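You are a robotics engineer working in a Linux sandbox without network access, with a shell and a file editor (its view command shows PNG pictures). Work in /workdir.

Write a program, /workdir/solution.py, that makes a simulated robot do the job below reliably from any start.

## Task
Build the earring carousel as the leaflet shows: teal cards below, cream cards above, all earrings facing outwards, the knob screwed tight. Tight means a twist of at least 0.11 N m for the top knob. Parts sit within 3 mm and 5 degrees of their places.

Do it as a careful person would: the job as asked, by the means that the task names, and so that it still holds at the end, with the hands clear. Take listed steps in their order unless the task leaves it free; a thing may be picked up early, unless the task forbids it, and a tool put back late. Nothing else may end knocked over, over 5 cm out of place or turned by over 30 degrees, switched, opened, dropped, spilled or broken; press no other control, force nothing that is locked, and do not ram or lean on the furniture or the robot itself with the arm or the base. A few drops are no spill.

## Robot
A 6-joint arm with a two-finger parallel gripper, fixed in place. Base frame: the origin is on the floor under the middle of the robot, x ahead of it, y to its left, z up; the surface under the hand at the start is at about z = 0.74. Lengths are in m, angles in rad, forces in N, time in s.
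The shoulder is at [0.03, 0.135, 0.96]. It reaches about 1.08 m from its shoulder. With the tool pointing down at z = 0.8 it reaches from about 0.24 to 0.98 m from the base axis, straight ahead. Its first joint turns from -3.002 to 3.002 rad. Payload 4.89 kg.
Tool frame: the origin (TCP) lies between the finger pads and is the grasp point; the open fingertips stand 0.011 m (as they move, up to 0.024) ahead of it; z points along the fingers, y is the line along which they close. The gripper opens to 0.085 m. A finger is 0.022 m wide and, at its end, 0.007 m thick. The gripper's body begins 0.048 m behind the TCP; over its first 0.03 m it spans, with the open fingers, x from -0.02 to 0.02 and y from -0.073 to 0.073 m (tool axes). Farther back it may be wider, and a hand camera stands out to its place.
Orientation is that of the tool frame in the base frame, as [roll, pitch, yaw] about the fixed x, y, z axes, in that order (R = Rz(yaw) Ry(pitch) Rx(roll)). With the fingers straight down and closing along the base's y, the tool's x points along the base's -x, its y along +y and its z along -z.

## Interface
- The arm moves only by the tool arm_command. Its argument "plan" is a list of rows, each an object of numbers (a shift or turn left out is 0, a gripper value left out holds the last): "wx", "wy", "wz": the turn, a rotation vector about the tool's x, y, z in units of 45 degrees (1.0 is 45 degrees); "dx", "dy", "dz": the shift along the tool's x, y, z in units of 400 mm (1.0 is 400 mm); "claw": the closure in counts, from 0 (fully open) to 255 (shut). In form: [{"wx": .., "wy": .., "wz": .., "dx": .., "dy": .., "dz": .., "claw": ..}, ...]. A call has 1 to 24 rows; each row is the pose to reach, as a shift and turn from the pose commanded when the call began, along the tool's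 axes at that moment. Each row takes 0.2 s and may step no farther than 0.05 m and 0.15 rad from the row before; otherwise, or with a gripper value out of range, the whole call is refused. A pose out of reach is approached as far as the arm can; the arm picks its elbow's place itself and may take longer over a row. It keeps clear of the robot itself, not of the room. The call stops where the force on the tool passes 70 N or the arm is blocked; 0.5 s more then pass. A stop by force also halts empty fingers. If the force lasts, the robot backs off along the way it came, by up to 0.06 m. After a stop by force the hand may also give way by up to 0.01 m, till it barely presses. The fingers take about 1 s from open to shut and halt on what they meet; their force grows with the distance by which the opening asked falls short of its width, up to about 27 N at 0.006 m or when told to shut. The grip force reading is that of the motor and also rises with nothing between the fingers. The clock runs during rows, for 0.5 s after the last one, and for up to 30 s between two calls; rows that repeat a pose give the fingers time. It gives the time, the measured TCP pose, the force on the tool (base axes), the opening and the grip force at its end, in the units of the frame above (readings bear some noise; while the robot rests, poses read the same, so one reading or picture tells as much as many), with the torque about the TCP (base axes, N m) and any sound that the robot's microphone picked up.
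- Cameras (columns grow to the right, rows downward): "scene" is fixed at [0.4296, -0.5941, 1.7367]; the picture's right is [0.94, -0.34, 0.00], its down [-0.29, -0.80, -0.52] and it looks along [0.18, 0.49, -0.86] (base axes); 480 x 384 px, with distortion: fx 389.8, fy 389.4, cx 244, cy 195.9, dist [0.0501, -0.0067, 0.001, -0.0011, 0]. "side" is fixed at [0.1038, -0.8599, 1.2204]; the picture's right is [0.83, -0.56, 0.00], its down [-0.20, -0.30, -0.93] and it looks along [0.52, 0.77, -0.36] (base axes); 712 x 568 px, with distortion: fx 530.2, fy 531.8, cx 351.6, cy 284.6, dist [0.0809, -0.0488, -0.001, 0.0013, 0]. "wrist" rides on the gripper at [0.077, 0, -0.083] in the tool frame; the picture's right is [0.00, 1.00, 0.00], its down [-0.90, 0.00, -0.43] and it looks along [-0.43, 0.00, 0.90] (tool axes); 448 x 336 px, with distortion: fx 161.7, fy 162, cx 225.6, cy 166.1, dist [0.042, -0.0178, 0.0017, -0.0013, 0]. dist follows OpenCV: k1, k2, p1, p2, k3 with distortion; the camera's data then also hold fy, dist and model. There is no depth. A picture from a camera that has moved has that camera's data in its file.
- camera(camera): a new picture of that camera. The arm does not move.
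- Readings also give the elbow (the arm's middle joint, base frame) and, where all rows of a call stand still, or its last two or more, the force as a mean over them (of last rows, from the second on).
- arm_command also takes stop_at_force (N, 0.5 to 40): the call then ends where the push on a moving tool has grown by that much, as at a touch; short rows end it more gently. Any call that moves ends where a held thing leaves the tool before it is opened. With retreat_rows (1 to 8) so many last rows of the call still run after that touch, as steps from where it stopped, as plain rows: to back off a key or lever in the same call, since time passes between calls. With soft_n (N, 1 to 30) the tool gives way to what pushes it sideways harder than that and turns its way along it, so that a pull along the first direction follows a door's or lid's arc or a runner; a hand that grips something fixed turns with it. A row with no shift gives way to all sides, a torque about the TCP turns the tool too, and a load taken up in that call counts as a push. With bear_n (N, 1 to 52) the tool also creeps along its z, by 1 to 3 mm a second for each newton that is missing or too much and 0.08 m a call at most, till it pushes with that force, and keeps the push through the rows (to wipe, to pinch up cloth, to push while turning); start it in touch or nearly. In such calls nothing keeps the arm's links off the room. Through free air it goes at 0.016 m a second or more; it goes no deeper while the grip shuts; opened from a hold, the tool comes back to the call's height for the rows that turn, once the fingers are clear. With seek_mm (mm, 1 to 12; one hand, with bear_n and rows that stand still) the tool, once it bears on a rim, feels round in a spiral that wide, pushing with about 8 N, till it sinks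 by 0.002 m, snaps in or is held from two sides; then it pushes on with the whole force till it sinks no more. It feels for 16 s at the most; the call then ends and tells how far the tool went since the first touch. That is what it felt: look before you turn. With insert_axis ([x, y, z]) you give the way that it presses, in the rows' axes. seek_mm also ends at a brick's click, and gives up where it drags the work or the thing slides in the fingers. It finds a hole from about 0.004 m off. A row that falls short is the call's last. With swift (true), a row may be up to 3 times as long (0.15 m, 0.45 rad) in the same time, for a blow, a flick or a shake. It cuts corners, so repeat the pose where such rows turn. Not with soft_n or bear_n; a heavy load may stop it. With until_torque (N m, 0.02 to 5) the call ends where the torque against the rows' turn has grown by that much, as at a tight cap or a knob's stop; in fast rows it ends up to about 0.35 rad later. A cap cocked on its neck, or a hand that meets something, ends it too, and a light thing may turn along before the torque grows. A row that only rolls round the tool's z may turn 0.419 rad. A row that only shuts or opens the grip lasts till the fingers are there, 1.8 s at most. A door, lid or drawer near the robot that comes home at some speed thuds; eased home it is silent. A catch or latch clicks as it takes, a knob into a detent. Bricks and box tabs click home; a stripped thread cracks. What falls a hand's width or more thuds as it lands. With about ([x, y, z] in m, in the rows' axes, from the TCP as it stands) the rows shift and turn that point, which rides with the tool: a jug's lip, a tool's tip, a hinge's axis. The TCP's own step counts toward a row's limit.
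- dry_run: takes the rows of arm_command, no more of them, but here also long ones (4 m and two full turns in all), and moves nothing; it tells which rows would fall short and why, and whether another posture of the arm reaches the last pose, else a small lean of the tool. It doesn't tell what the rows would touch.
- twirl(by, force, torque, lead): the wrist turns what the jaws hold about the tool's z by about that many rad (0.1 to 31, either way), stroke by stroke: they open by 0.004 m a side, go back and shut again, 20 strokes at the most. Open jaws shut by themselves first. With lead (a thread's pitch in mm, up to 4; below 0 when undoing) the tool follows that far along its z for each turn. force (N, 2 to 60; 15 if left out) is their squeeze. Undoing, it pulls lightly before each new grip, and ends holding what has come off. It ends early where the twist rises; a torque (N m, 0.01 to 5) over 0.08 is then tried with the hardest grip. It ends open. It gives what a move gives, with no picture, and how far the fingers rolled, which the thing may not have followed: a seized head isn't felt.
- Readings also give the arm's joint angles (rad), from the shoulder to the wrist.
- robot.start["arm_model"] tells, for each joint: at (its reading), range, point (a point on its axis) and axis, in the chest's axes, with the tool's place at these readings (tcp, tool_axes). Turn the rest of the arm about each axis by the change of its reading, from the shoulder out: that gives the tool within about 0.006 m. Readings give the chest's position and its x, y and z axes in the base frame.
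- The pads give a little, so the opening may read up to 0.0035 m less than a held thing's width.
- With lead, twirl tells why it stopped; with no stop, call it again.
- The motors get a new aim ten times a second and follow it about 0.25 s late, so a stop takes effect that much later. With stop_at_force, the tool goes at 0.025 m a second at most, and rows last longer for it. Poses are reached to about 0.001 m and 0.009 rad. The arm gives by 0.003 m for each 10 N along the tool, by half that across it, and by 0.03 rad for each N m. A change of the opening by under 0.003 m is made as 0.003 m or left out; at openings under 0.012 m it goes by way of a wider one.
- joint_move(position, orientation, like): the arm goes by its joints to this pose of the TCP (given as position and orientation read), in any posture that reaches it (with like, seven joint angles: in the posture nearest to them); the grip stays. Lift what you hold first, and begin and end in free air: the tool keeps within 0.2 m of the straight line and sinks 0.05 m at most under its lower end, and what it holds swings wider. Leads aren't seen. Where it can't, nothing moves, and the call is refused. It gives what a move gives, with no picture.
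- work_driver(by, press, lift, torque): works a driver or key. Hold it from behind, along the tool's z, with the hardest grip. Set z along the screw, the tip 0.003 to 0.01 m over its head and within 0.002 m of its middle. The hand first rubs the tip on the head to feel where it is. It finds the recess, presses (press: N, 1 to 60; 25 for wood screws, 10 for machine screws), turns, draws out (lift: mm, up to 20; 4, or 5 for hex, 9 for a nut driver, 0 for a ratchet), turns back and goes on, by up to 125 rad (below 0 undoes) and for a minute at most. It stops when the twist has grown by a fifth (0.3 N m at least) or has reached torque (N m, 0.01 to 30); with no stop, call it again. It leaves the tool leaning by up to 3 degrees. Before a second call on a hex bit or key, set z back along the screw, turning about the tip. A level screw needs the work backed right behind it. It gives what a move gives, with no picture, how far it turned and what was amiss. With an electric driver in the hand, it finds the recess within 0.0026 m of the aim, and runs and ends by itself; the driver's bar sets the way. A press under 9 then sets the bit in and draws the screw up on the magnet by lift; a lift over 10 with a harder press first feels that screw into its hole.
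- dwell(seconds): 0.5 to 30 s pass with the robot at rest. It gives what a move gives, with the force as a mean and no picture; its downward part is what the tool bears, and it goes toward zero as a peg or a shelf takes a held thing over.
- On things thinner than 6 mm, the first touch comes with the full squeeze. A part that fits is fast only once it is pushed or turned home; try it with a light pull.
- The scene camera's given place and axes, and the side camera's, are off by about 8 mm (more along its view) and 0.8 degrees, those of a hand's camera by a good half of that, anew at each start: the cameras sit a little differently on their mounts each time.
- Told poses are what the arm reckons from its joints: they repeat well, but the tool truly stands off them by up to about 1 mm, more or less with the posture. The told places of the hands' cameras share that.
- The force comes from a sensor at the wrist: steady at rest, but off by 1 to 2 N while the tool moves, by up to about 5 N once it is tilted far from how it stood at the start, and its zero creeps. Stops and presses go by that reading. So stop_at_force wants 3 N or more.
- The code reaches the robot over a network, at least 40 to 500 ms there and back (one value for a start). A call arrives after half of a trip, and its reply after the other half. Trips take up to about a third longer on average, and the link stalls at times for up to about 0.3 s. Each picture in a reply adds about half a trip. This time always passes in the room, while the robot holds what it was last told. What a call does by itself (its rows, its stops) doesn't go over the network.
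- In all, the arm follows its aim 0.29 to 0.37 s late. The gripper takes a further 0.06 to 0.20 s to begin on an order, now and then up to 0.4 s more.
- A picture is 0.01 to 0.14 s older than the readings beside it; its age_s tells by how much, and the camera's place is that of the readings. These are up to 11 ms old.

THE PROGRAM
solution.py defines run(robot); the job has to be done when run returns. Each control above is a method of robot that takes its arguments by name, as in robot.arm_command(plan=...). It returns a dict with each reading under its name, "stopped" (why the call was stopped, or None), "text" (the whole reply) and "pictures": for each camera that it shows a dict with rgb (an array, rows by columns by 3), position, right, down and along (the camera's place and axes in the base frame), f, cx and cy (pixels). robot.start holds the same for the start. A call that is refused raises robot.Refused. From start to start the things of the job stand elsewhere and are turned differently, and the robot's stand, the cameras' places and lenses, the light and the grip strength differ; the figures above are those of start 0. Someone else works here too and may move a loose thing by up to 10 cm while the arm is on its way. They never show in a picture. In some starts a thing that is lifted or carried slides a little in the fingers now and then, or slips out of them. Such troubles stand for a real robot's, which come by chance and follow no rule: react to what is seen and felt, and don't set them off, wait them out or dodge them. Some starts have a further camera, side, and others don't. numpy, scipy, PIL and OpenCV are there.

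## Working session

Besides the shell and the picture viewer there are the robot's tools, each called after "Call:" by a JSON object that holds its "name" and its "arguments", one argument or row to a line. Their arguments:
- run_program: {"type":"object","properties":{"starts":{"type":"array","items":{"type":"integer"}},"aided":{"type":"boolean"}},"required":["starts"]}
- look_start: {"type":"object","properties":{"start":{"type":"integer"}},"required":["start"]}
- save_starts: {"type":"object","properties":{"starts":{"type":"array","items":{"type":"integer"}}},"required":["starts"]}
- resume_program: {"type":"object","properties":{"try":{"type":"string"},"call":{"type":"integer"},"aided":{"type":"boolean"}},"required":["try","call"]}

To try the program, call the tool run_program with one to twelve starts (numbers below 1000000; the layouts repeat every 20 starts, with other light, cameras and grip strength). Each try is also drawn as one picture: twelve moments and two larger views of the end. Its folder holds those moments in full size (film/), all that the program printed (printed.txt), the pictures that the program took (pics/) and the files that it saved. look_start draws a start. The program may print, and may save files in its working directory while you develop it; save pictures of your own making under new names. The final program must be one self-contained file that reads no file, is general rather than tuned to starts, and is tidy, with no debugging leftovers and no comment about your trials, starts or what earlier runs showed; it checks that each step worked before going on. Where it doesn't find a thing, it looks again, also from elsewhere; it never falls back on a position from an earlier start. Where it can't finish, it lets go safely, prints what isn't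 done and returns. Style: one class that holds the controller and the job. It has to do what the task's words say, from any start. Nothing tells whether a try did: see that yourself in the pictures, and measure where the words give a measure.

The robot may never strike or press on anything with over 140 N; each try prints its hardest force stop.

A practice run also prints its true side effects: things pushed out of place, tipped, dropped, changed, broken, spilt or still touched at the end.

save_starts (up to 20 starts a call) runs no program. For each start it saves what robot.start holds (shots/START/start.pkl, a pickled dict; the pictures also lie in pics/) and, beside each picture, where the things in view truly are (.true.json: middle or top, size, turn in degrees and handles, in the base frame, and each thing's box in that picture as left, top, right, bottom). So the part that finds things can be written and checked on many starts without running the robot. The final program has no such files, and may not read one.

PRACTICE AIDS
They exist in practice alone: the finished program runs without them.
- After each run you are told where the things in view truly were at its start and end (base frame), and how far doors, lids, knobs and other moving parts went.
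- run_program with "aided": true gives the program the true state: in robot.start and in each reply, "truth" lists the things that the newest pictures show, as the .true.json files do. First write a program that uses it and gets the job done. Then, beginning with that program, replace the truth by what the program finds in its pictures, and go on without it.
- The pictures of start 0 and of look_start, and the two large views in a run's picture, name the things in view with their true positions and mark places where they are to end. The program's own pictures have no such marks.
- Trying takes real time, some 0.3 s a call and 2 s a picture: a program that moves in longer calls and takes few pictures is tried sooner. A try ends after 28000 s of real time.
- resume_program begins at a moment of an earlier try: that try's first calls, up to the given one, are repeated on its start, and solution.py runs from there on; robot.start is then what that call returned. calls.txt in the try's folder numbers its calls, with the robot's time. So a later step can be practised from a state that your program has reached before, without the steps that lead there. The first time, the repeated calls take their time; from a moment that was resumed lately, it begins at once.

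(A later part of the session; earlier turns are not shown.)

```bash
cd /workdir && ls && cat mk.sh && cat mkexp.py && wc -l src/*.py
```

```text
__pycache__
an.py
base.py
calls.py
dev_dry.py
dev_geo.py
dev_survey.py
dev_wrap.py
e1.py
e2.py
e3.py
e4.py
e5.py
e6.py
e7.py
e8.py
e9.py
ed.py
final.py
geo0.py
jl.py
lg.sh
mk.sh
mkexp.py
off.py
pics
runs
shots
show.py
solution.py
src
src_016
start0
t1.py
t10.py
t11.py
t12.py
t13.py
t14.py
t2.py
t3.py
t4.py
t5.py
t6.py
t7.py
t8.py
t9.py
t_map.py
t_seg.py
tl.py
v
vv.py
x1.txt
x_dry.py
cat src/*.py > final.py; python3 mkexp.py "$@"; python3 -m py_compile solution.py; python3 -m pyflakes final.py 2>/dev/null
# usage: mk.sh "dict(drops={'card':1},steps=2)" run:view:skip[:s]   (":s" = from scratch, not resumed)
import sys,pickle,zlib,base64,numpy as np
exp=eval(sys.argv[1]) if len(sys.argv)>1 else {}
states=[]
for a in sys.argv[2:]:
    p=a.split(':'); L=pickle.load(open(f'runs/{p[0]}/log.pkl','rb')); V=L['views']
    n=int(p[0].split('start')[1])
    st0=pickle.load(open(f'shots/{n if n<20 else n%20}/start.pkl','rb'))
    scratch=len(p)>3
    k=int(p[1]) if p[1] else next(k for k,v in enumerate(V) if v['tag'] in('pick','grasp'))
    e={a:b for a,b in V[k].items() if a not in('pic','truth')}
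    e['start']={'pictures':{'wrist':st0['pictures']['wrist']},'arm_model':st0['arm_model'],'chest position':st0['chest position']}
    e['maps']=tuple(m if m.dtype==bool else m.astype(np.float16).astype(np.float32) for m in L['maps']); e['resume']=not scratch
    e['at']=st0['position'] if scratch else e['tool'][:3,3]; e['skip']=int(p[2]) if p[2] else e['step']
    print(a,'view',k,'call',e['n'],'skip',e['skip']); states.append(e)
exp['states']=states
open('solution.py','w').write(open('final.py').read()+'\nimport pickle,zlib,base64\nEXP=pickle.loads(zlib.decompress(base64.b64decode(%r)))\n'%base64.b64encode(zlib.compress(pickle.dumps(exp)))+open('dev_wrap.py').read())
  257 src/a_geom.py
  385 src/b_vision.py
  289 src/c_arm.py
  443 src/d_see.py
  471 src/e_job.py
 1845 total
```

```bash
cd /workdir && cat src/a_geom.py src/b_vision.py
```

```text
"""Builds the earring carousel: ring, large tier, teal cards, spacer, small tier, knob, cream cards.

Every part is a set of convex prisms. The same models serve to measure the parts in the hand camera's
pictures, to plan grips and paths that touch nothing, and to check each step. Poses are 4 x 4 matrices.
A part's origin is the middle of its underside, and a card's earrings face along its x axis.
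"""
from functools import lru_cache
from itertools import product, takewhile
from types import SimpleNamespace

import cv2
import numpy as np
from scipy import ndimage, sparse
from scipy.spatial import ConvexHull, cKDTree
from scipy.spatial.distance import cdist
from scipy.spatial.transform import Rotation

MM = 0.001
DEG = np.pi / 180
QUARTER = np.pi / 2
DOWN = np.diag([-1.0, 1.0, -1.0, 1.0])


# ------------------------------------------------------------------------------------------------ poses

def shift(x=0.0, y=0.0, z=0.0):
    pose = np.eye(4)
    pose[:3, 3] = x, y, z
    return pose


def turn(x=0.0, y=0.0, z=0.0):
    """The pose that turns by this rotation vector."""
    pose = np.eye(4)
    pose[:3, :3] = cv2.Rodrigues(np.array([x, y, z], float))[0]
    return pose


def nudge(step):
    """The pose for a six-vector of shift and rotation vector."""
    return shift(*step[:3]) @ turn(*step[3:])


def inverse(pose):
    return np.linalg.inv(pose)


def step_between(a, b):
    """The six-vector that leads from pose a to pose b, along a's axes."""
    delta = inverse(a) @ b
    return np.r_[delta[:3, 3], Rotation.from_matrix(delta[:3, :3]).as_rotvec()]


def between(a, b, stride, angle):
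    """Even steps from pose a to pose b, none longer than this stride or angle."""
    step = step_between(a, b)
    count = int(max(np.linalg.norm(step[:3]) / stride, np.linalg.norm(step[3:]) / angle)) + 1
    return [a @ nudge(step * k / count) for k in range(1, count + 1)]


def apply(pose, points):
    return np.asarray(points) @ pose[:3, :3].T + pose[:3, 3]


def unit(vectors):
    return vectors / (np.linalg.norm(vectors, axis=-1, keepdims=True) + 1e-12)


def wrap(angle, period=2 * np.pi):
    return (angle + period / 2) % period - period / 2


def heading(pose):
    return np.arctan2(pose[1, 0], pose[0, 0])


def apart(a, b, axes=2):
    """The level distance between two poses, or with three axes the whole distance."""
    return np.linalg.norm(a[:axes, 3] - b[:axes, 3])


def leaning(pose):
    """The angle between a pose's z axis and the vertical."""
    return np.arccos(np.clip(pose[2, 2], -1, 1))


def centred(pose):
    """A part's pose in the tool frame once the pads have brought its axis midway between them."""
    upright = turn(*np.cross(pose[:3, 2], unit(pose[:3, 2] * [1, 0, 1])))
    return shift(*pose[:3, 3] * [1, 0, 1]) @ upright @ shift(*-pose[:3, 3]) @ pose


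def hand_at(point, yaw, tilt=0.0):
    """The tool at a point, fingers down. Yaw 0 has the camera towards -x; a positive tilt lowers the camera."""
    return shift(*point) @ turn(z=yaw) @ turn(y=-tilt) @ DOWN


# ------------------------------------------------------------------------------------------------ shapes, sizes in mm

def prism(outline, bottom, top):
    """Corners of an upright prism: first those of the bottom face, then those of the top face."""
    outline = np.asarray(outline, float)
    return np.vstack([np.c_[outline, np.full(len(outline), z)] for z in (bottom, top)]) * MM


def cylinder(radius, bottom, top):
    angles = np.linspace(0, 2 * np.pi, 64 if radius > 50 else 24, endpoint=False)
    return prism(radius * np.c_[np.cos(angles), np.sin(angles)], bottom, top)


def block(x0, x1, y0, y1, bottom, top):
    return prism([(x0, y0), (x1, y0), (x1, y1), (x0, y1)], bottom, top)


def skin(corners, gap):
    """Points on a prism's surface, about gap apart."""
    def between(a, b):
        count = int(np.linalg.norm(b - a, axis=1).max() / gap) + 2
        return (a + np.linspace(0, 1, count)[:, None, None] * (b - a)).reshape(-1, 3)

    low, high = (between(face, np.roll(face, 1, axis=0)) for face in np.split(corners, 2))
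    points = np.vstack([corners, low, high, between(low, high),
                        between(low, low.mean(axis=0)), between(high, high.mean(axis=0))])
    return points[np.unique(np.round(points / gap), axis=0, return_index=True)[1]]


def solid(corners, material=None, gap=4 * MM):
    """A convex prism. Its outline is looked for in pictures only if it has a material."""
    centre = corners.mean(axis=0)
    return SimpleNamespace(corners=corners, material=material, skin=skin(corners, gap), centre=centre,
                           radius=np.linalg.norm(corners - centre, axis=1).max(),
                           planes=np.unique(ConvexHull(corners).equations.round(6), axis=0))


def shape(solids, rims=(), **sizes):
    """A rigid model: its solids, and as (corners, kind) the rims of holes, slots and bright patches on their tops."""
    points = np.vstack([part.skin for part in solids])
    centre = (points.min(axis=0) + points.max(axis=0)) / 2
    return SimpleNamespace(solids=solids, rims=list(rims), skin=points, centre=centre,
                           extent=np.linalg.norm(points - centre, axis=1).max(), **sizes)


def tier_shape(radius, orbit, height):
    quarters = [turn(z=k * QUARTER) for k in range(4)]
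    pockets = [solid(apply(q, block(orbit - 6, orbit + 6, -30, 30, 6, 21)), "walnut") for q in quarters]
    holes = [apply(q, block(orbit - 2.8, orbit + 2.8, -27.1, 27.1, 21, 21)) for q in quarters]
    holes.append(cylinder(5.5, height, height))
    return shape([solid(cylinder(radius, 0, 6), "walnut"), solid(cylinder(16, 6, height), "walnut")] + pockets,
                 [(hole, "hollow") for hole in holes], radius=radius * MM, height=height * MM, width=32.8 * MM,
                 hold=(height - 25) * MM, waist=(height - 13) * MM, sag=20 * MM,
                 seats=[q @ shift(orbit * MM, 0, 6 * MM) for q in quarters])


def rack_shape():
    places = [68 * k for k in range(-2, 3)]
    return shape([solid(block(-25, 25, -170, 170, 0, 7.5), "oak")]
                 + [solid(block(-6, 6, y - 30, y + 30, 8, 23)) for y in places],
                 radius=25 * MM, height=23 * MM, seats=[shift(0, y * MM, 8 * MM) for y in places])


def card_shape(colour):
    return shape([solid(block(-1, 1, -26, 26, 0, 68), colour)], radius=26 * MM, height=68 * MM, width=2 * MM,
                 hold=54 * MM, sag=9 * MM)


def round_shape(radius, height, material, hold, bore=None):
    """A cylinder. Its ends are bevelled, so its outline is that of a slightly shorter one."""
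    rims = [(cylinder(bore, height, height), "hollow")] if bore else []
    if material == "brass":
        rims.append((cylinder(radius - 0.4, height - 0.2, height - 0.2), "brass top"))
    return shape([solid(cylinder(radius, 0.8, height - 0.8), material)], rims,
                 radius=radius * MM, height=height * MM, width=(2 * radius + 0.8) * MM, hold=hold * MM,
                 waist=height / 2 * MM, sag=min(height - hold - 2, 20) * MM)


SHAPES = {
    "foot": shape([solid(cylinder(69.2, 0, 15.5), "black"), solid(cylinder(5, 16, 191)), solid(cylinder(3, 191, 203))],
                  radius=70 * MM, height=203 * MM),
    "ring": round_shape(16, 10, "brass", hold=2, bore=5.5),
    "large tier": tier_shape(75, 58, 40),
    "spacer": round_shape(10.8, 55, "walnut", hold=30, bore=5.5),
    "small tier": tier_shape(58, 40, 70),
    "knob": round_shape(12.4, 18, "brass", hold=4),
    "rack": rack_shape(),
    "teal card": card_shape("teal"),
    "cream card": card_shape("cream"),
    "other card": card_shape(None),
    "table edge": shape([solid(block(-60, 0, -600, 600, -0.1, 0), "table")]),
}
SEAT_HEIGHT = {"ring": 16 * MM, "large tier": 26 * MM, "spacer": 66 * MM, "small tier": 121 * MM, "knob": 192 * MM}
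STUD_LENGTH = 12 * MM
SLOT_DEPTH = 15 * MM
FULL_OPENING = 85 * MM


def make(name, pose, base=None):
    """A thing in the world. Its base is the rack, tier or foot that it sits in or on, or None if it is loose."""
    return SimpleNamespace(name=name, model=SHAPES[name], pose=pose, base=base, lost=False, done=False, face=None)


def middle(thing):
    return apply(thing.pose, thing.model.centre)


def resting(model, rotation, point):
    """The pose in which a model, so turned, rests on a level top with its middle over a point of that top."""
    pose = rotation @ shift(*-model.centre)
    return shift(*point) @ shift(z=-apply(pose, model.skin)[:, 2].min()) @ pose


def turned_over(model):
    """The half turns about a model's middle: none, and about its x, y and z."""
    return [shift(*model.centre) @ turn(*np.pi * axis) @ shift(*-model.centre) for axis in np.eye(4, 3, -1)]


def overlap(a, b):
    """Whether the middle of either of two upright things lies over the other's base, or nearly."""
    def outside(inner, outer):
        planes = outer.model.solids[0].planes
        return (planes[np.abs(planes[:, 2]) < 0.5] @ inverse(outer.pose) @ inner.pose[:, 3]).max()

    return min(outside(a, b), outside(b, a)) < 10 * MM


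def fingertip(opening):
    """How far the fingertips stand ahead of the TCP: they swing forward as they close."""
    return np.sqrt((57.5 * MM) ** 2 - (opening / 2 - 5.5 * MM) ** 2) - 33 * MM


@lru_cache(maxsize=None)
def hand_shape(opening):
    """The gripper in the tool frame, at an opening given in mm."""
    def across(outline, half_width):
        return prism(outline, -half_width, half_width)[:, [2, 0, 1]]

    def lengthwise(outline, half_width):
        return prism(outline, -half_width, half_width)[:, [0, 2, 1]]

    half, tip = opening / 2, fingertip(opening * MM) / MM
    knuckle = np.array([62 + 7 * (opening / 85) ** 0.5 + 1, -62 - 28 * opening / 85])
    pads, backs, links = [], [], []
    for side in (np.array([1, 1]), np.array([-1, 1])):
        pad = [(half, tip), (half + 7, tip), (half + 7, tip - 37.5), (half, tip - 37.5)]
        back = [(half + 7, tip - 6), (half + 14, tip - 7), (half + 14, tip - 40), (half + 7, tip - 40)]
        link = [(half + 1, tip - 38), (half + 30, tip - 42), knuckle + (5 * opening / 85, 4),
                knuckle - (6, 6), (30, -92), (7, -80)]
        pads.append(solid(across(np.array(pad) * side, 11), "black"))
        backs.append(solid(across(np.array(back) * side, 8)))
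        links.append(solid(across(np.array(link) * side, 18), gap=8 * MM))
    palm = solid(across([(-20, -48), (20, -48), (43, -83), (38, -105), (-38, -105), (-43, -83)], 18), gap=8 * MM)
    rear = [solid(corners, gap=8 * MM) for corners in (
        cylinder(39, -190, -104),
        block(-56, -30, -17, 17, -123, -85),
        lengthwise([(77, -118), (100, -107), (90, -84), (63, -97)], 14),
        lengthwise([(36, -130), (72, -114), (68, -104), (36, -119)], 6))]
    return shape(pads + backs + links + [palm], fingers=np.vstack([s.skin for s in pads + backs]),
                 body=np.vstack([s.skin for s in links + [palm] + rear]))


# ------------------------------------------------------------------------------------------------ pictures

TABLE_COLOUR = np.array([128.0, 144.0, 162.0])
CREAM = unit(np.array([1.0, 0.94, 0.8]))
# For each material a measure of colour that rises where the material ends, and the least rise per pixel at an edge.
CONTRAST = {
    "walnut": (lambda c: c @ [-0.5, 0.0, 1.0], 8),
    "oak": (lambda c: c @ [-0.7, 0.0, 1.0], 8),
    "brass": (lambda c: c @ [-0.3, 0.0, 1.0], 6),
    "brass top": (lambda c: c @ [-1.0, 0.0, 0.5], 6),
    "black": (lambda c: c @ [0.2, 0.4, 0.4], 8),
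    "hollow": (lambda c: c @ [0.8, 0.4, 0.0], 5),
    "table": (lambda c: c @ [1.0, 0.0, -1.0], 5),
    "teal": (lambda c: c @ [1.0, -0.5, -0.4], 5),
    "cream": (lambda c: np.linalg.norm(np.cross(c, CREAM), axis=-1) - 0.3 * c @ CREAM, 4),
}
# Each material's log(red / green), log(green / blue) and log brightness, and how much these vary.
TONES = {
    "black": ((0.04, 0.01, 4.15), (0.05, 0.05, 0.35)),
    "walnut": ((0.27, 0.18, 4.1), (0.07, 0.12, 0.35)),
    "oak": ((0.19, 0.27, 4.65), (0.06, 0.1, 0.3)),
    "brass": ((0.15, 0.55, 4.7), (0.14, 0.25, 0.5)),
    "teal": ((-0.42, 0.06, 4.4), (0.2, 0.1, 0.4)),
    "cream": ((0.09, 0.1, 4.8), (0.06, 0.08, 0.4)),
}


def resemblance(colours, material):
    """How much each of these colours looks like a material, from 0 to 1."""
    red, green, blue = np.moveaxis(np.log(np.maximum(colours, 0) + 10), -1, 0)
    mean, spread = TONES[material]
    tones = np.stack([red - green, green - blue, (red + green + blue) / 3], axis=-1)
    return 1 / (1 + (np.sum(((tones - mean) / spread) ** 2, axis=-1) / 7) ** 2)


def likeness(colours, material):
    """How much a patch of colours looks like a material, from 0 to 1."""
    return resemblance(np.median(colours, axis=0), material) if len(colours) else 0.0


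def pinhole(picture):
    """The picture without its lens distortion."""
    lens = np.array([[picture["f"], 0, picture["cx"]], [0, picture.get("fy", picture["f"]), picture["cy"]], [0, 0, 1]])
    rgb = np.asarray(picture["rgb"], np.float32)
    maps = cv2.initUndistortRectifyMap(lens, np.array(picture.get("dist", np.zeros(5)), float), None, lens,
                                       rgb.shape[1::-1], cv2.CV_32FC1)
    valid = (maps[0] >= 0) & (maps[0] <= rgb.shape[1] - 1) & (maps[1] >= 0) & (maps[1] <= rgb.shape[0] - 1)
    return SimpleNamespace(rgb=cv2.remap(rgb, *maps, cv2.INTER_LANCZOS4, borderMode=cv2.BORDER_REPLICATE),
                           focal=lens.diagonal()[:2], centre=lens[:2, 2], valid=valid)


def project(view, points):
    """Pixels of points that are given in the camera's frame."""
    return points[..., :2] / np.maximum(points[..., 2:], 5 * MM) * view.focal + view.centre


def pick_pixels(mask, pixels):
    """The mask's values at these pixels; false outside the picture."""
    cells = np.round(pixels).astype(int)
    within = (cells >= 0).all(axis=-1) & (cells < mask.shape[::-1]).all(axis=-1)
    cells[~within] = 0
    return within & mask[cells[..., 1], cells[..., 0]]


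def colours_at(view, pixels):
    """Colours at a two-dimensional array of pixels."""
    pixels = pixels.astype(np.float32)
    return cv2.remap(view.rgb, pixels[..., 0], pixels[..., 1], cv2.INTER_CUBIC, borderMode=cv2.BORDER_REPLICATE)


def cover(view, model, pose):
    """The pixels that a model covers, its pose given in the camera's frame."""
    mask = np.zeros(view.valid.shape, np.uint8)
    for part in model.solids:
        points = apply(pose, part.corners)
        if points[:, 2].max() > 20 * MM:
            cv2.fillConvexPoly(mask, cv2.convexHull(np.round(project(view, points)).astype(np.int32)), 1)
    return mask > 0


def sight_lines(view):
    """For each pixel the point that it shows at a depth of 1, in the camera's frame."""
    pixels = np.stack(np.indices(view.valid.shape)[::-1], axis=-1)
    return np.dstack([(pixels - view.centre) / view.focal, np.ones(view.valid.shape)])


def depth_image(view, model, pose):
    """The depth at which each pixel shows a model, whose pose is given in the camera's frame."""
< truncated lines 348-366 >
... points)
        columns, rows = np.clip(np.round(project(view, local)), 0, np.subtract(view.valid.shape[::-1], 1)).astype(int).T
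        evidence = view.evidence[rows, columns].T * (local[..., 2] < view.depth[rows, columns].T + 3 * MM)
        size = np.abs(np.einsum("ni,nij->nj", unit(centres - view.camera[:3, 3]), rotations) @ facets.T).sum(axis=1)
        worth += size * np.where(points[..., 2] < floor - 2 * MM, -1, evidence).mean(axis=1)
        area += size * (evidence != 0).mean(axis=1)
    return worth, area


def best_silhouette(views, model, turns, centres, freedom, floor):
    """Breeds the best pose from seeds, varying them along and about the base axes that freedom names."""
    random = np.random.default_rng(0)
    for scale in np.geomspace(1, 0.05, 10):
        best = np.tile(np.argsort(-silhouette_worth(views, model, turns, centres, floor)[0])[:50], 20)
        steps = random.normal(size=(len(best), 6)) * np.repeat([8 * MM, 25 * DEG], 3) * scale * freedom
        steps[:50] = 0
        turns, centres = Rotation.from_rotvec(steps[:, 3:]) * turns[best], centres[best] + steps[:, :3]
    return shift(*centres[0]) @ turn(*turns[0].as_rotvec()) @ shift(*-model.centre)


def pattern(face):
    """The share of a card's face that differs from its ground colour."""
    return np.mean(np.linalg.norm(face[np.isfinite(face[..., 0])], axis=-1) > 0.4) if np.isfinite(face).any() else 0.0


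def correlation(a, b):
    """How alike two card faces are where both were seen, from -1 to 1."""
    both = np.isfinite(a + b)[..., 0]
    if both.sum() < 150:
        return 0.0
    a, b = (face[both] - face[both].mean(axis=0) for face in (a, b))
    return np.sum(a * b) / (np.linalg.norm(a) * np.linalg.norm(b))


def hidden(part, eye, points, margin, behind=False):
    """Which lines of sight pass through a solid before their point, or with behind anywhere. All in its frame."""
    rays = points - eye
    hit = np.linalg.norm(np.cross(unit(rays), part.centre - eye), axis=1) < part.radius + margin
    if hit.any():
        slope = rays[hit] @ part.planes[:, :3].T
        slope[np.abs(slope) < 1e-9] = 1e-9
        reach = (margin - part.planes[:, :3] @ eye - part.planes[:, 3]) / slope
        enter, leave = np.where(slope < 0, reach, 0).max(axis=1), np.where(slope > 0, reach, np.inf).min(axis=1)
        hit[hit] = (enter < leave) & (behind | (enter < 1))
    return hit


def cut_near(corners, pose):
    """The corners of what is left of a prism in front of the camera."""
    depth = apply(pose, corners)[:, 2] - 20 * MM
    low, high = np.split(np.arange(len(corners)), 2)
    start, end = np.r_[low, high, low], np.r_[np.roll(low, 1), np.roll(high, 1), high]
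    start, end = (ends[depth[start] * depth[end] < 0] for ends in (start, end))
    share = depth[start] / (depth[start] - depth[end])
    return np.vstack([corners[depth >= 0], corners[start] + share[:, None] * (corners[end] - corners[start])])


def outline(view, corners, pose):
    """Points along the outline of a convex body as the camera sees it, and their outward normals in the picture."""
    pixels = project(view, apply(pose, corners))
    start = cv2.convexHull(pixels.astype(np.float32), returnPoints=False)[:, 0]
    end = np.roll(start, -1)
    sides = pixels[end] - pixels[start]
    lengths = np.linalg.norm(sides, axis=1)
    counts = np.where(lengths > 1.0, np.clip(np.round(lengths / 2.5), 1, 40), 0).astype(int)
    side = np.repeat(np.arange(len(start)), counts)
    share = (np.arange(len(side)) - np.repeat(np.cumsum(counts) - counts, counts) + 0.5) / counts[side]
    points = corners[start[side]] + share[:, None] * (corners[end[side]] - corners[start[side]])
    return points, unit(sides[side] @ np.array([[0.0, -1.0], [1.0, 0.0]]))


def unhidden(points, eye, pose, others, margin, material=None):
    """Which points of a model no other model hides, nor backs with the same material. Points and eye in its frame."""
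    keep = np.ones(len(points), bool)
    for other, place in others:
        into = inverse(place) @ pose
        there, seen_from = apply(into, points), apply(into, eye)
        lifted = there + 1.5 * margin * unit(seen_from - there)
        for part in other.solids:
            keep &= ~hidden(part, seen_from, lifted, margin, behind=material is not None and part.material == material)
    return keep


def visible_edges(view, model, pose, others, hollows=True):
    """The edges of a model that should show in a view, as (points, normals, material).

    others lists (model, pose) of what may hide them. Poses are in the camera's frame.
    """
    eye = inverse(pose)[:3, 3]
    pieces = [(part.corners, part.material, part) for part in model.solids if part.material]
    pieces += [(rim, kind, None) for rim, kind in model.rims
               if unit(eye - rim[0])[2] > 0.25 and (hollows or kind != "hollow")]
    edges = []
    for corners, material, owner in pieces:
        corners = cut_near(corners, pose)
        if len(corners) < 4:
            continue
        points, normals = outline(view, corners, pose)
        pixels = project(view, apply(pose, points))
        keep = pick_pixels(view.valid, pixels + 5 * normals) & pick_pixels(view.valid, pixels - 5 * normals)
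        if material == "brass" and any(piece[1] == "brass top" for piece in pieces):
            keep &= points[:, 2] < corners[-1, 2] - MM
        if not keep.any():
            continue
        margin = 1.3 * np.linalg.norm(points.mean(axis=0) - eye) / view.focal[0]
        for part in model.solids:
            if part is not owner and (owner is not None or part.corners[:, 2].max() > corners[0, 2] + MM):
                keep &= ~hidden(part, eye, points, margin, behind=owner is not None)
        keep[keep] = unhidden(points[keep], eye, pose, others, margin, material)
        if keep.any():
            edges.append((points[keep], normals[keep], material))
    return edges


def visible_surface(view, model, pose, others):
    """The pixels of points on a model's first solid that show in a view, away from the solid's outline."""
    base = model.solids[0]
    points = base.centre + 0.8 * (base.skin[::1 + len(base.skin) // 200] - base.centre)
    points = points[(apply(pose, points)[:, 2] > 15 * MM) & pick_pixels(view.valid, project(view, apply(pose, points)))]
    points = points[unhidden(points, inverse(pose)[:3, 3], pose, others, 2 * MM)]
    return project(view, apply(pose, points))


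def find_edges(view, pixels, normals, material, reach):
    """How far along its normal each edge point truly lies, in pixels, and whether an edge was found there."""
    measure, least = CONTRAST[material]
    offsets = np.arange(-reach - 1.0, reach + 1.01, 0.25)
    line = pixels[:, None] + offsets[None, :, None] * normals[:, None]
    aside = 0.6 * normals[:, None, ::-1] * [1, -1]
    profile = measure((colours_at(view, line + aside) + colours_at(view, line - aside)) / 2)
    rise = 4 * ndimage.gaussian_filter1d(profile, 2.0, axis=1, order=1)[:, 3:-3]
    peak = np.clip(rise.argmax(axis=1), 1, rise.shape[1] - 2)
    before, top, after = (rise[np.arange(len(peak)), peak + k] for k in (-1, 0, 1))
    fraction = np.clip(0.5 * (before - after) / np.minimum(before - 2 * top + after, -1e-6), -1, 1)
    return offsets[peak + 3] + 0.25 * fraction, (top >= np.maximum(before, after)) & (top > least)


def align(sights, spread, reaches):
    """Fits parameters so that models' edges meet those in the pictures.

    A sight is (view, model, place, others): place(parameters) is the model's pose in the camera's frame.
    spread is how far each parameter may plausibly be from zero. Glare and blur make all edges of a material seem
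    to lie a little farther in or out, so that is fitted along. Returns the parameters, the number of edge points
    that were confirmed and the number that should have been.
    """
    count = len(spread)
    values, firmness = np.zeros(count), np.r_[spread, np.full(len(CONTRAST), 0.5)] ** -2
    for reach in reaches:
        rows, misses, expected = [np.zeros((0, len(firmness)))], [np.zeros(0)], 0
        for view, model, place, others in sights:
            pose = place(values)
            varied = [place(values + 1e-5 * change) for change in np.eye(count)]
            for points, normals, material in visible_edges(view, model, pose, others, hollows=reach <= 3):
                pixels = project(view, apply(pose, points))
                miss, found = find_edges(view, pixels, normals, material, reach)
                slopes = [((project(view, apply(p, points)) - pixels) * normals).sum(axis=1) / 1e-5 for p in varied]
                rows.append(np.transpose(slopes + [np.full(len(miss), m == material) for m in CONTRAST])[found])
                misses.append(miss[found])
                expected += len(miss)
        rows, misses = np.vstack(rows), np.concatenate(misses)
        change = np.zeros(len(firmness))
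        for scale in np.geomspace(reach, max(0.35, reach / 6), 5):
            weights = 1 / (1 + ((misses - rows @ change) / scale) ** 2) / 0.5 ** 2
            change = np.linalg.solve(rows.T * weights @ rows + np.diag(firmness),
                                     rows.T * weights @ misses - np.r_[values, np.zeros(len(CONTRAST))] * firmness)
        values = values + change[:count]
    return values, np.sum(np.abs(misses) < 0.9), expected


def even_regions(rgb, usable):
    """A picture's smoothed log colours, its regions of even colour as labels, and the size and tone of each region."""
    smooth = cv2.GaussianBlur(np.log(np.maximum(rgb, 0) + 12), (0, 0), 1.3)
    slope = np.sqrt(sum(cv2.Sobel(smooth, cv2.CV_32F, *d, scale=1 / 8) ** 2 for d in ((1, 0), (0, 1))).sum(axis=2))
    regions = ndimage.label(ndimage.binary_opening((slope < 0.035) & usable, iterations=2))[0]
    sizes = np.bincount(regions.ravel())
    return smooth, regions, sizes, {k: np.median(smooth[regions == k], axis=0) for k in np.flatnonzero(sizes > 60) if k}


def white_balance(view):
    """Gains that give the table its usual colour. It is the bluest of the large even regions."""
    sizes, tones = even_regions(view.rgb, view.valid)[2:]
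    main = max(tones, key=lambda k: tones[k] @ [-1, 0, 1] + 0.2 * np.log(sizes[k]))
    return (TABLE_COLOUR / (np.exp(tones[main]) - 12)).astype(np.float32)


def bare_table(rgb, usable):
    """The pixels that show the bare table."""
    def alike(change, darkest):
        bright = change.mean(axis=-1)
        return ((change @ [1, 0, -1] < 0.11) & (np.abs(change @ [1, -2, 1]) < 0.16) & (change @ [1, 0, -1] > -0.3)
                & (bright > darkest) & (bright < 0.3))

    smooth, regions, _, tones = even_regions(rgb, usable)
    usual = np.log(TABLE_COLOUR + 12)
    core = np.isin(regions, [k for k in tones if alike(tones[k] - usual, -0.55)])
    weight = cv2.GaussianBlur(core.astype(np.float32), (0, 0), 5)[..., None]
    nearby = (cv2.GaussianBlur(smooth * core[..., None], (0, 0), 5) + 1e-3 * usual) / (weight + 1e-3)
    sharp = cv2.GaussianBlur(np.log(np.maximum(rgb, 0) + 12), (0, 0), 0.8)
    table = ndimage.binary_opening(usable & alike(sharp - nearby, -0.42))
    return ndimage.binary_propagation(core & table, mask=table)


# ------------------------------------------------------------------------------------------------ maps of the table

CELL = 4 * MM
MAP_CORNER = np.array([-0.3, -1.3])
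MAP_SIZE = (425, 650)
MAP_POINTS = MAP_CORNER + CELL * np.stack(np.indices(MAP_SIZE), axis=-1)


def cells_of(points):
    """The map's cells under these points, as an index."""
    cells = np.clip(np.round((points[..., :2] - MAP_CORNER) / CELL), 0, np.subtract(MAP_SIZE, 1)).astype(int)
    return cells[..., 0], cells[..., 1]


def onto_map(view, camera, mask, height):
    """A mask of a picture, cast onto the level plane at a height."""
    lens = np.array([[view.focal[0], 0, view.centre[0]], [0, view.focal[1], view.centre[1]], [0, 0, 1]])
    plane = np.array([[0, CELL, MAP_CORNER[0]], [CELL, 0, MAP_CORNER[1]], [0, 0, height], [0, 0, 1]])
    return cv2.warpPerspective(mask.astype(np.float32), lens @ inverse(camera)[:3] @ plane, MAP_SIZE[::-1],
                               flags=cv2.INTER_LINEAR | cv2.WARP_INVERSE_MAP) > 0.5


def depth_within(mask):
    """How far inside a map's mask each cell lies; below zero outside."""
    return CELL * (ndimage.distance_transform_edt(mask) - ndimage.distance_transform_edt(~mask))


def cheapest_path(cost, start, end):
    """A smooth path between two points over a map of costs."""
    cost, points = cost[::2, ::2], MAP_POINTS[::2, ::2].reshape(-1, 2)
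    nodes = np.arange(cost.size).reshape(cost.shape)
    steps = [step for step in product(range(-2, 3), repeat=2) if np.gcd(*step) == 1]
    heads = np.concatenate([nodes[2:-2, 2:-2].ravel() for _ in steps])
    tails = np.concatenate([np.roll(nodes, step, (0, 1))[2:-2, 2:-2].ravel() for step in steps])
    weights = (cost.flat[heads] + cost.flat[tails]) * np.linalg.norm(points[heads] - points[tails], axis=1)
    first, last = (np.linalg.norm(points - point, axis=1).argmin() for point in (start, end))
    before = sparse.csgraph.dijkstra(sparse.csr_matrix((weights, (heads, tails)), (cost.size,) * 2), indices=first,
                                     return_predecessors=True)[1]
    trail = [last]
    while trail[0] != first:
        trail.insert(0, before[trail[0]])
    path = np.vstack([start, points[trail[1:-1]], end])
    for _ in range(3):
        path[1:-1] = (path[:-2] + 2 * path[1:-1] + path[2:]) / 4
    return path


def lengths_along(points):
    return np.r_[0, np.cumsum(np.linalg.norm(np.diff(points, axis=0), axis=1) + 1e-9)]


def resample(points, marks, at):
    """Rows of points that lie at rising marks, interpolated at other marks."""
    return np.column_stack([np.interp(at, marks, column) for column in np.transpose(points)])


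def footprint_peaks(taken, model, yaws, count):
    """The places and yaws at which a model's underside best matches the taken cells, with free cells around."""
    base = model.solids[0].corners
    half = int(np.linalg.norm(base, axis=1).max() / CELL) + 6
    scores = []
    for yaw in yaws:
        inner = np.zeros((2 * half + 1,) * 2, np.uint8)
        rim = (apply(turn(z=yaw), base)[:, 1::-1] / CELL + half) * 16
        cv2.fillConvexPoly(inner, cv2.convexHull(rim.astype(np.int32)), 1, shift=4)
        gap = ndimage.distance_transform_edt(1 - inner)
        core, around = ndimage.binary_erosion(inner), (gap > 1.5) & (gap < 4.5)
        scores.append(cv2.filter2D(taken.astype(np.float32), -1, core / core.sum() - around / around.sum()))
    best = np.max(scores, axis=0)
    peaks = []
    while len(peaks) < count and best.max() > 0.3:
        cell = np.unravel_index(best.argmax(), MAP_SIZE)
        peaks.append((MAP_POINTS[cell], yaws[np.argmax([score[cell] for score in scores])]))
        best[np.linalg.norm(MAP_POINTS - MAP_POINTS[cell], axis=-1) < max(half * CELL * 0.6, 30 * MM)] = 0
    return peaks
```

```bash
cd /workdir && cat src/c_arm.py
```

```text
# ------------------------------------------------------------------------------------------------ the robot and its job

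UPPER_ARM, FOREARM, WRIST_ASIDE, WRIST_LINK, WRIST_TO_TCP = 0.425, 0.392, 0.127, 0.1, 0.242
LINK_RADIUS = 0.05
ROLL_LIMIT = 2.9
CAMERA_MOUNT = shift(0.077, 0, -0.083) @ turn(y=-25.5 * DEG) @ turn(z=QUARTER)
TABLE_HEIGHT = 0.74
TALLEST = 0.34
PEDESTAL = np.array([0.19, 0.19, 0.8])
ROWS_PER_CALL = 24
ROW_TURN = 0.125
ROW_UNITS = np.array([0.4, 0.4, 0.4, np.pi / 4, np.pi / 4, np.pi / 4])
ROOM = 20 * MM
HOVER = 40 * MM
SPARE = 18 * MM
TILTS = np.array([0, 15, -15, 30, -30, 40, -40, 48]) * DEG
WIDE_TILTS = np.array([0, 25, -25, 45, -45, 60, -60, 70, -70]) * DEG
YAWS = np.arange(16) * np.pi / 8
ATTEMPTS = 8
PRESS_DEPTH, TURNING_OPENING = 3 * MM, 44 * MM
OVERHANG, RUN_UP = 24 * MM, 55 * MM
TIGHT = 0.16
# How far a pose may be off along and about its axes: on the table, a card in its slot, and between the pads.
LOOSE = np.array([10 * MM, 10 * MM, 0, 0, 0, 5 * DEG])
SLACK = np.array([0.3 * MM, 1 * MM, 0.5 * MM, 0.5 * DEG, 1 * DEG, 0.5 * DEG])
SLIDE = np.array([0.3 * MM, 0.3 * MM, 3 * MM, 0, 0.5 * DEG, 5 * DEG])
# Where to try next, in mm, when a part lands on a rim.
ROUND_OFFSETS = [(0, 0)] * 2 + [(r * np.cos(a), r * np.sin(a)) for r in (1.3, 2.6) for a in np.arange(0, 6, 1.05) + r]
CARD_OFFSETS = sorted(product((0, -1.9, 1.9), 1.5 * np.arange(-3, 4)), key=lambda at: np.hypot(1.3 * at[0], at[1]))


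class CarouselBuilder:
    """Controls the arm, keeps track of the things on the table and builds the carousel."""

    def __init__(self, robot):
        self.robot = robot
        self.reading = robot.start
        self.shoulder = np.add(robot.start["chest position"], robot.start["arm_model"]["point"][0])
        self.aim = self.tool()
        self.opening = FULL_OPENING
        self.mount = CAMERA_MOUNT
        self.gains = white_balance(pinhole(robot.start["pictures"]["wrist"]))
        self.last_view = None
        self.table = TABLE_HEIGHT
        self.things = []
        self.missed = []
        self.edge, self.edge_length = shift(-1, 0, TABLE_HEIGHT) @ turn(z=np.pi), 0.0
        self.free_table = np.zeros(MAP_SIZE, bool)
        self.clutter_gap = np.zeros(MAP_SIZE)
        self.clutter_top = np.full(MAP_SIZE, TABLE_HEIGHT + TALLEST)
        self.held = None
        self.in_hand = None

    # -------------------------------------------------------------------------------------------- the arm

    def tool(self):
        """The measured pose of the tool."""
        rotation = Rotation.from_euler("xyz", self.reading["orientation"]).as_rotvec()
        return shift(*self.reading["position"]) @ turn(*rotation)

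    def wrist(self, pose):
        """The wrist at a tool pose: its place from the shoulder, the arm's swing, its link's way and its roll."""
        place = pose[:3, 3] - WRIST_TO_TCP * pose[:3, 2] - self.shoulder
        swing = np.arctan2(place[1], place[0]) - np.arcsin(min(WRIST_ASIDE / np.hypot(*place[:2]), 1))
        link = np.cross(pose[:3, 2], turn(z=swing)[:3, 1])
        return place, swing, link, np.arctan2(link @ pose[:3, 1], -link @ pose[:3, 0])

    def links(self, pose):
        """The arm at a tool pose: points along its links, its stretch and its wrist's roll. None if out of reach."""
        wrist, swing, link, roll = self.wrist(pose)
        ahead, left, up = turn(z=swing)[:3, :3].T
        bend = wrist - WRIST_LINK * unit(link)
        end = bend - WRIST_ASIDE * left
        span = np.linalg.norm(end)
        if not (np.hypot(*wrist[:2]) > 0.27 and np.linalg.norm(link) > 0.24 and -2.5 < swing < 1.7 and 0.2 < span < 0.806
                and all(apart(pose, other, 3) > 0.05 or pose[:3, 2] @ other[:3, 2] < 0.9 for other in self.missed)):
            return None
        rise = np.arctan2(end[2], end @ ahead) + np.arccos((UPPER_ARM ** 2 + span ** 2 - FOREARM ** 2)
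                                                           / (2 * UPPER_ARM * span))
        elbow = UPPER_ARM * (np.cos(rise) * ahead + np.sin(rise) * up)
        forearm = end - elbow
        nod = np.arctan2(forearm @ ahead, forearm[2]) % (2 * np.pi) + np.arctan2(link[2], link @ ahead)
        # Swung to the left and leaning back, the upper arm would meet the robot's body.
        if not -1.0 < nod < 4.68 or (swing > 0.5 and rise > QUARTER + 0.15):
            return None
        bones = [(0.135 * left, elbow + 0.135 * left), (elbow, end), (end - 0.03 * left, bend),
                 (bend - 0.03 * unit(link), wrist), (wrist - 0.03 * pose[:3, 2], wrist + 0.04 * pose[:3, 2])]
        bones = [np.linspace(a, b, int(np.linalg.norm(b - a) / 0.02) + 2) + self.shoulder for a, b in bones]
        hand = apply(pose, [np.zeros(3), CAMERA_MOUNT[:3, 3]])
        if min(cdist(hand, np.vstack(bones[:2])).min(), cdist(hand[:, :2], [self.shoulder[:2]]).min() - 0.03) < 0.14:
            return None
        return SimpleNamespace(points=np.vstack(bones), span=span, roll=roll)

    def can_reach(self, pose):
        posture = self.links(pose)
        return posture is not None and abs(posture.roll) < ROLL_LIMIT

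    def drive(self, poses, openings=None, **options):
        """Runs the tool through these poses, one a row. Returns whether it went all the way."""
        rows = [(pose, opening) for a, b, opening in zip([self.aim] + poses, poses, openings or [None] * len(poses))
                for pose in between(a, b, 48 * MM, 0.14)]
        for first in range(0, len(rows), ROWS_PER_CALL):
            batch, plan = [pose for pose, _ in rows[first:first + ROWS_PER_CALL]], []
            for pose, opening in rows[first:first + ROWS_PER_CALL]:
                plan.append(dict(zip(("dx", "dy", "dz", "wx", "wy", "wz"), (step_between(self.aim, pose) / ROW_UNITS).tolist())))
                if opening is not None:
                    self.opening, plan[-1]["claw"] = opening, round(255 * (1 - opening / FULL_OPENING))
            self.reading = self.robot.arm_command(plan=plan, **options)
            stop = self.reading["stopped"]
            if stop and "as much as was asked" in stop:
                way = unit(batch[-1][:3, 3] - self.aim[:3, 3])
                self.aim = shift(*way * (way @ (self.tool() - self.aim)[:3, 3])) @ self.aim
                return False
            if stop:
                self.aim = self.tool()
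                raise RuntimeError(f"the arm {stop}")
            self.aim = batch[-1]
            if self.held and not self.gripping(self.held):
                raise RuntimeError(f"the {self.held.name} has left the fingers")
            error = step_between(self.aim, self.tool())
            if np.linalg.norm(error[:3]) > 15 * MM or np.linalg.norm(error[3:]) > 4 * DEG:
                self.aim = self.tool()
                self.missed += [self.aim, batch[-1]]
                raise RuntimeError("the arm did not get where it was sent")
            if not options and len(batch) > 3:
                # The commanded pose is only known by adding up the steps, so it is kept near the measured one.
                self.aim = self.aim @ nudge(error * np.where(np.abs(error) > [1.3 * MM] * 3 + [9e-3] * 3, 0.7, 0.2))
        return True

    def gripping(self, thing):
        """Whether the fingers stand as far apart as they do on this thing."""
        return abs(self.reading["width"] - thing.model.width) < min(4 * MM, thing.model.width / 2)

    def glide(self, target, stride=20 * MM, **options):
        """Moves in a straight line. Returns whether it went all the way."""
        return self.drive(between(self.aim, target, stride, ROW_TURN), **options)

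    def rise(self, height, stride=20 * MM):
        self.glide(self.within_reach(shift(z=height) @ self.aim), stride)

    def set_opening(self, opening):
        self.drive([self.aim] * 3, [opening] * 3)

    def within_reach(self, pose):
        """The pose, drawn towards the robot as far as it has to be."""
        inward = -unit(np.r_[pose[:2, 3] - self.shoulder[:2], 0])
        if np.hypot(*pose[:2, 3]) < 0.6:
            inward = -inward
        for distance in np.arange(0, 0.3, 4 * MM):
            if self.links(shift(*distance * inward) @ pose) is not None:
                return shift(*distance * inward) @ pose
        return pose

    def polar(self, pose):
        """A pose as distance and bearing from the first joint, height, yaw as the wrist counts it, and lean."""
        x, y = pose[:2, 3] - self.shoulder[:2]
        axis = np.cross(pose[:3, 2], [0, 0, 1])
        lean = unit(axis) * np.arctan2(np.linalg.norm(axis), -pose[2, 2])
        _, swing, _, roll = self.wrist(pose)
        yaw = swing - roll + wrap(heading(turn(*-lean) @ pose @ DOWN) - swing + roll)
        return np.r_[np.hypot(x, y), np.arctan2(y, x), pose[2, 3], yaw, apply(turn(z=-yaw), lean)[:2]]

    def from_polar(self, point):
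        distance, bearing, z, yaw, *lean = point
        x, y = self.shoulder[:2] + distance * np.array([np.cos(bearing), np.sin(bearing)])
        return shift(x, y, z) @ turn(z=yaw) @ turn(*lean) @ DOWN

    def along(self, corners, stride):
        """Poses along a path that is straight between polar corners, eased at both ends."""
        points = resample(corners, np.arange(len(corners)), np.linspace(0, len(corners) - 1, 4 * len(corners) + 20))
        fine = [self.within_reach(self.from_polar(point)) for point in points]
        steps = np.array([step_between(a, b) for a, b in zip(fine, fine[1:])])
        rows = np.r_[0, np.cumsum(np.maximum(np.linalg.norm(steps[:, :3], axis=1) / stride,
                                             np.linalg.norm(steps[:, 3:], axis=1) / ROW_TURN) + 1e-9)]
        count = int(rows[-1]) + 3
        pace = np.cumsum(np.minimum(1, 0.4 * np.minimum(np.arange(1, count + 1), np.arange(count, 0, -1))))
        return [self.within_reach(self.from_polar(point)) for point in resample(points, rows, pace / pace[-1] * rows[-1])]

    def route(self, thing, start, end):
        """A level path for a thing between two points: over bare table, in easy reach and no farther back than need be."""
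        room = np.minimum(self.room(thing), 1.05 - np.linalg.norm(MAP_POINTS - self.shoulder[:2], axis=-1))
        outward = self.edge[:2, 0]
        cost = (1 + 10 * np.maximum(1 - room / (thing.model.radius + 2.5 * ROOM), 0) ** 2
                + 15 * (MAP_POINTS @ outward < min(start[:2] @ outward, end[:2] @ outward) - ROOM))
        if thing is not self.held:
            cost += 200 * np.maximum(1 - room / thing.model.extent, 0)
        return cheapest_path(cost, start[:2], end[:2])

    def stations(self, origin, target):
        """Polar points of the way between two poses, before heights are chosen. A load keeps over bare table."""
        start, end = self.polar(origin), self.polar(target)
        # A hand that lies nearly level is brought upright before it turns.
        attitudes = [start[3:], *[[p[3], 0, 0] for p in (start, end) if np.hypot(*p[4:]) > 55 * DEG], end[3:]]
        attitudes = attitudes if np.abs(end - start)[3:].max() > 0.3 else [start[3:], end[3:]]
        turns = lengths_along(attitudes)
        shares = np.linspace(0, 1, int(max(apart(origin, target) / 0.015, turns[-1] / 0.15)) + 3)
        points = np.c_[resample([start[:3], end[:3]], [0, 1], shares), resample(attitudes, turns, shares * turns[-1])]
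        if self.held and apart(origin, target) > 30 * MM:
            centre = apply(self.in_hand, self.held.model.centre)
            path = self.route(self.held, apply(origin, centre), apply(target, centre))
            lengths = lengths_along(path)
            points[:, 3:] = resample(attitudes, turns, (1.25 * shares - 0.125) * turns[-1])
            for point, place in zip(points, resample(path, lengths, shares * lengths[-1])):
                x, y = place - self.from_polar(point)[:2, :3] @ centre - self.shoulder[:2]
                point[:2] = np.hypot(x, y), np.arctan2(y, x)
        return points

    def travel(self, target, opening=None):
        """Goes to the target, on the way no higher than it takes to keep clear."""
        widest, obstacles = max(self.opening, opening or 0), self.obstacles(self.held)
        ends = [(pose, self.gaps(pose, widest, obstacles, loaded=True)) for pose in (self.aim, target)]
        points = self.stations(self.aim, target)
        for point in points[1:-1]:
            pose = self.from_polar(point)
            least = np.min([np.minimum(gaps - MM + 0.15 * apart(pose, end), 0.75 * ROOM) for end, gaps in ends], axis=0)
            for point[2] in np.arange(point[2], max(point[2] + MM, self.table + 0.5), 10 * MM):
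                if np.all(self.gaps(self.within_reach(self.from_polar(point)), widest, obstacles, loaded=True) > least):
                    break
        heights = ndimage.maximum_filter1d(points[:, 2], 3)
        points[:, 2] = np.minimum(np.maximum.accumulate(heights), np.maximum.accumulate(heights[::-1])[::-1])
        corners = np.vstack([self.polar(self.aim), points, self.polar(target)])
        path = self.along(corners, (35 if self.held else 45) * MM) + [target]
        clear = np.argmax([pose[2, 3] > points[0, 2] - 10 * MM for pose in path])
        self.drive(path, [self.opening] * clear + [opening or self.opening] * (len(path) - clear))

    # -------------------------------------------------------------------------------------------- keeping clear

    def obstacles(self, but=None):
        points = [apply(thing.pose, thing.model.skin) for thing in self.things if thing is not but]
        return cKDTree(np.vstack(points + [np.zeros((1, 3))]))

    def table_top(self):
        """The cells of the map that lie on the table and under no clutter."""
        outward, sideways = np.moveaxis((MAP_POINTS - self.edge[:2, 3]) @ self.edge[:2, :2], -1, 0)
        return (self.clutter_gap > 0) & (outward < 0) & (np.abs(sideways) < self.edge_length / 2)

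    def room(self, but=None):
        """For each cell of the map, how far it is to anything but bare table; below zero inside such a thing."""
        taken = np.zeros(MAP_SIZE, np.uint8)
        for thing in self.things:
            if thing is not but:
                cells = np.stack(cells_of(apply(thing.pose, thing.model.skin))[::-1], axis=-1)
                cv2.fillConvexPoly(taken, cv2.convexHull(cells.astype(np.int32)), 1)
        return depth_within((taken == 0) & self.table_top())

    def gaps(self, pose, opening, obstacles, loaded=False):
        """The room left by fingers, hand, arm and load to the things, and by all of them to furniture and clutter."""
        posture = self.links(pose)
        if posture is None:
            return np.full(6, -1.0)
        hand, arm = hand_shape(round(opening / MM)), posture.points
        # Fingertips may come close to what a part stands on, so they count as a little higher than they are.
        fingers, body = apply(pose, hand.fingers) + [0, 0, 6 * MM], apply(pose, hand.body)
        load = body[:1]
        if loaded and self.held:
            load = apply(pose @ self.in_hand, self.held.model.skin[::3])
            load = np.vstack([load, load - [0, 0, self.held.model.sag]])

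        def to_things(points, radius=0.0):
            return obstacles.query(points, distance_upper_bound=ROOM + radius)[0].min() - radius

        def to_furniture(points, radius=0.0):
            to_table = apply(inverse(self.edge), points)[:, ::2].max(axis=1)
            return np.minimum(to_table, (np.abs(points) - PEDESTAL).max(axis=1)).min() - radius

        def to_clutter(points, radius=0.0):
            cells = cells_of(points)
            return np.maximum(self.clutter_gap[cells], points[:, 2] - self.clutter_top[cells]).min() - radius

        whole = np.vstack([fingers, body, load])
        return np.minimum(ROOM, [to_things(fingers), to_things(body), to_things(arm, LINK_RADIUS), to_things(load),
                                 *(min(to(whole), to(arm, LINK_RADIUS)) for to in (to_furniture, to_clutter))])

    def effort(self, pose, opening, obstacles, leeway=0.0):
        """How awkward a pose is; infinite if it can't be taken. Clutter is mapped too large: leeway allows for it."""
        if not self.can_reach(pose):
            return np.inf
        gaps, posture = self.gaps(pose, opening, obstacles), self.links(pose)
        if min(gaps[:-1].min(), gaps[-1] + leeway) < 4 * MM:
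            return np.inf
        return (2 * np.sum((1 - gaps / ROOM) ** 2) + 0.3 * max(abs(posture.roll) - 2, 0)
                + 10 * max(0.33 - posture.span, 0, posture.span - 0.77))

    def detour(self, pose):
        """A small cost for the way from where the hand is."""
        change = np.abs(self.polar(pose) - self.polar(self.aim))
        return 0.06 * change[3] + 0.3 * change[:3].sum()
```

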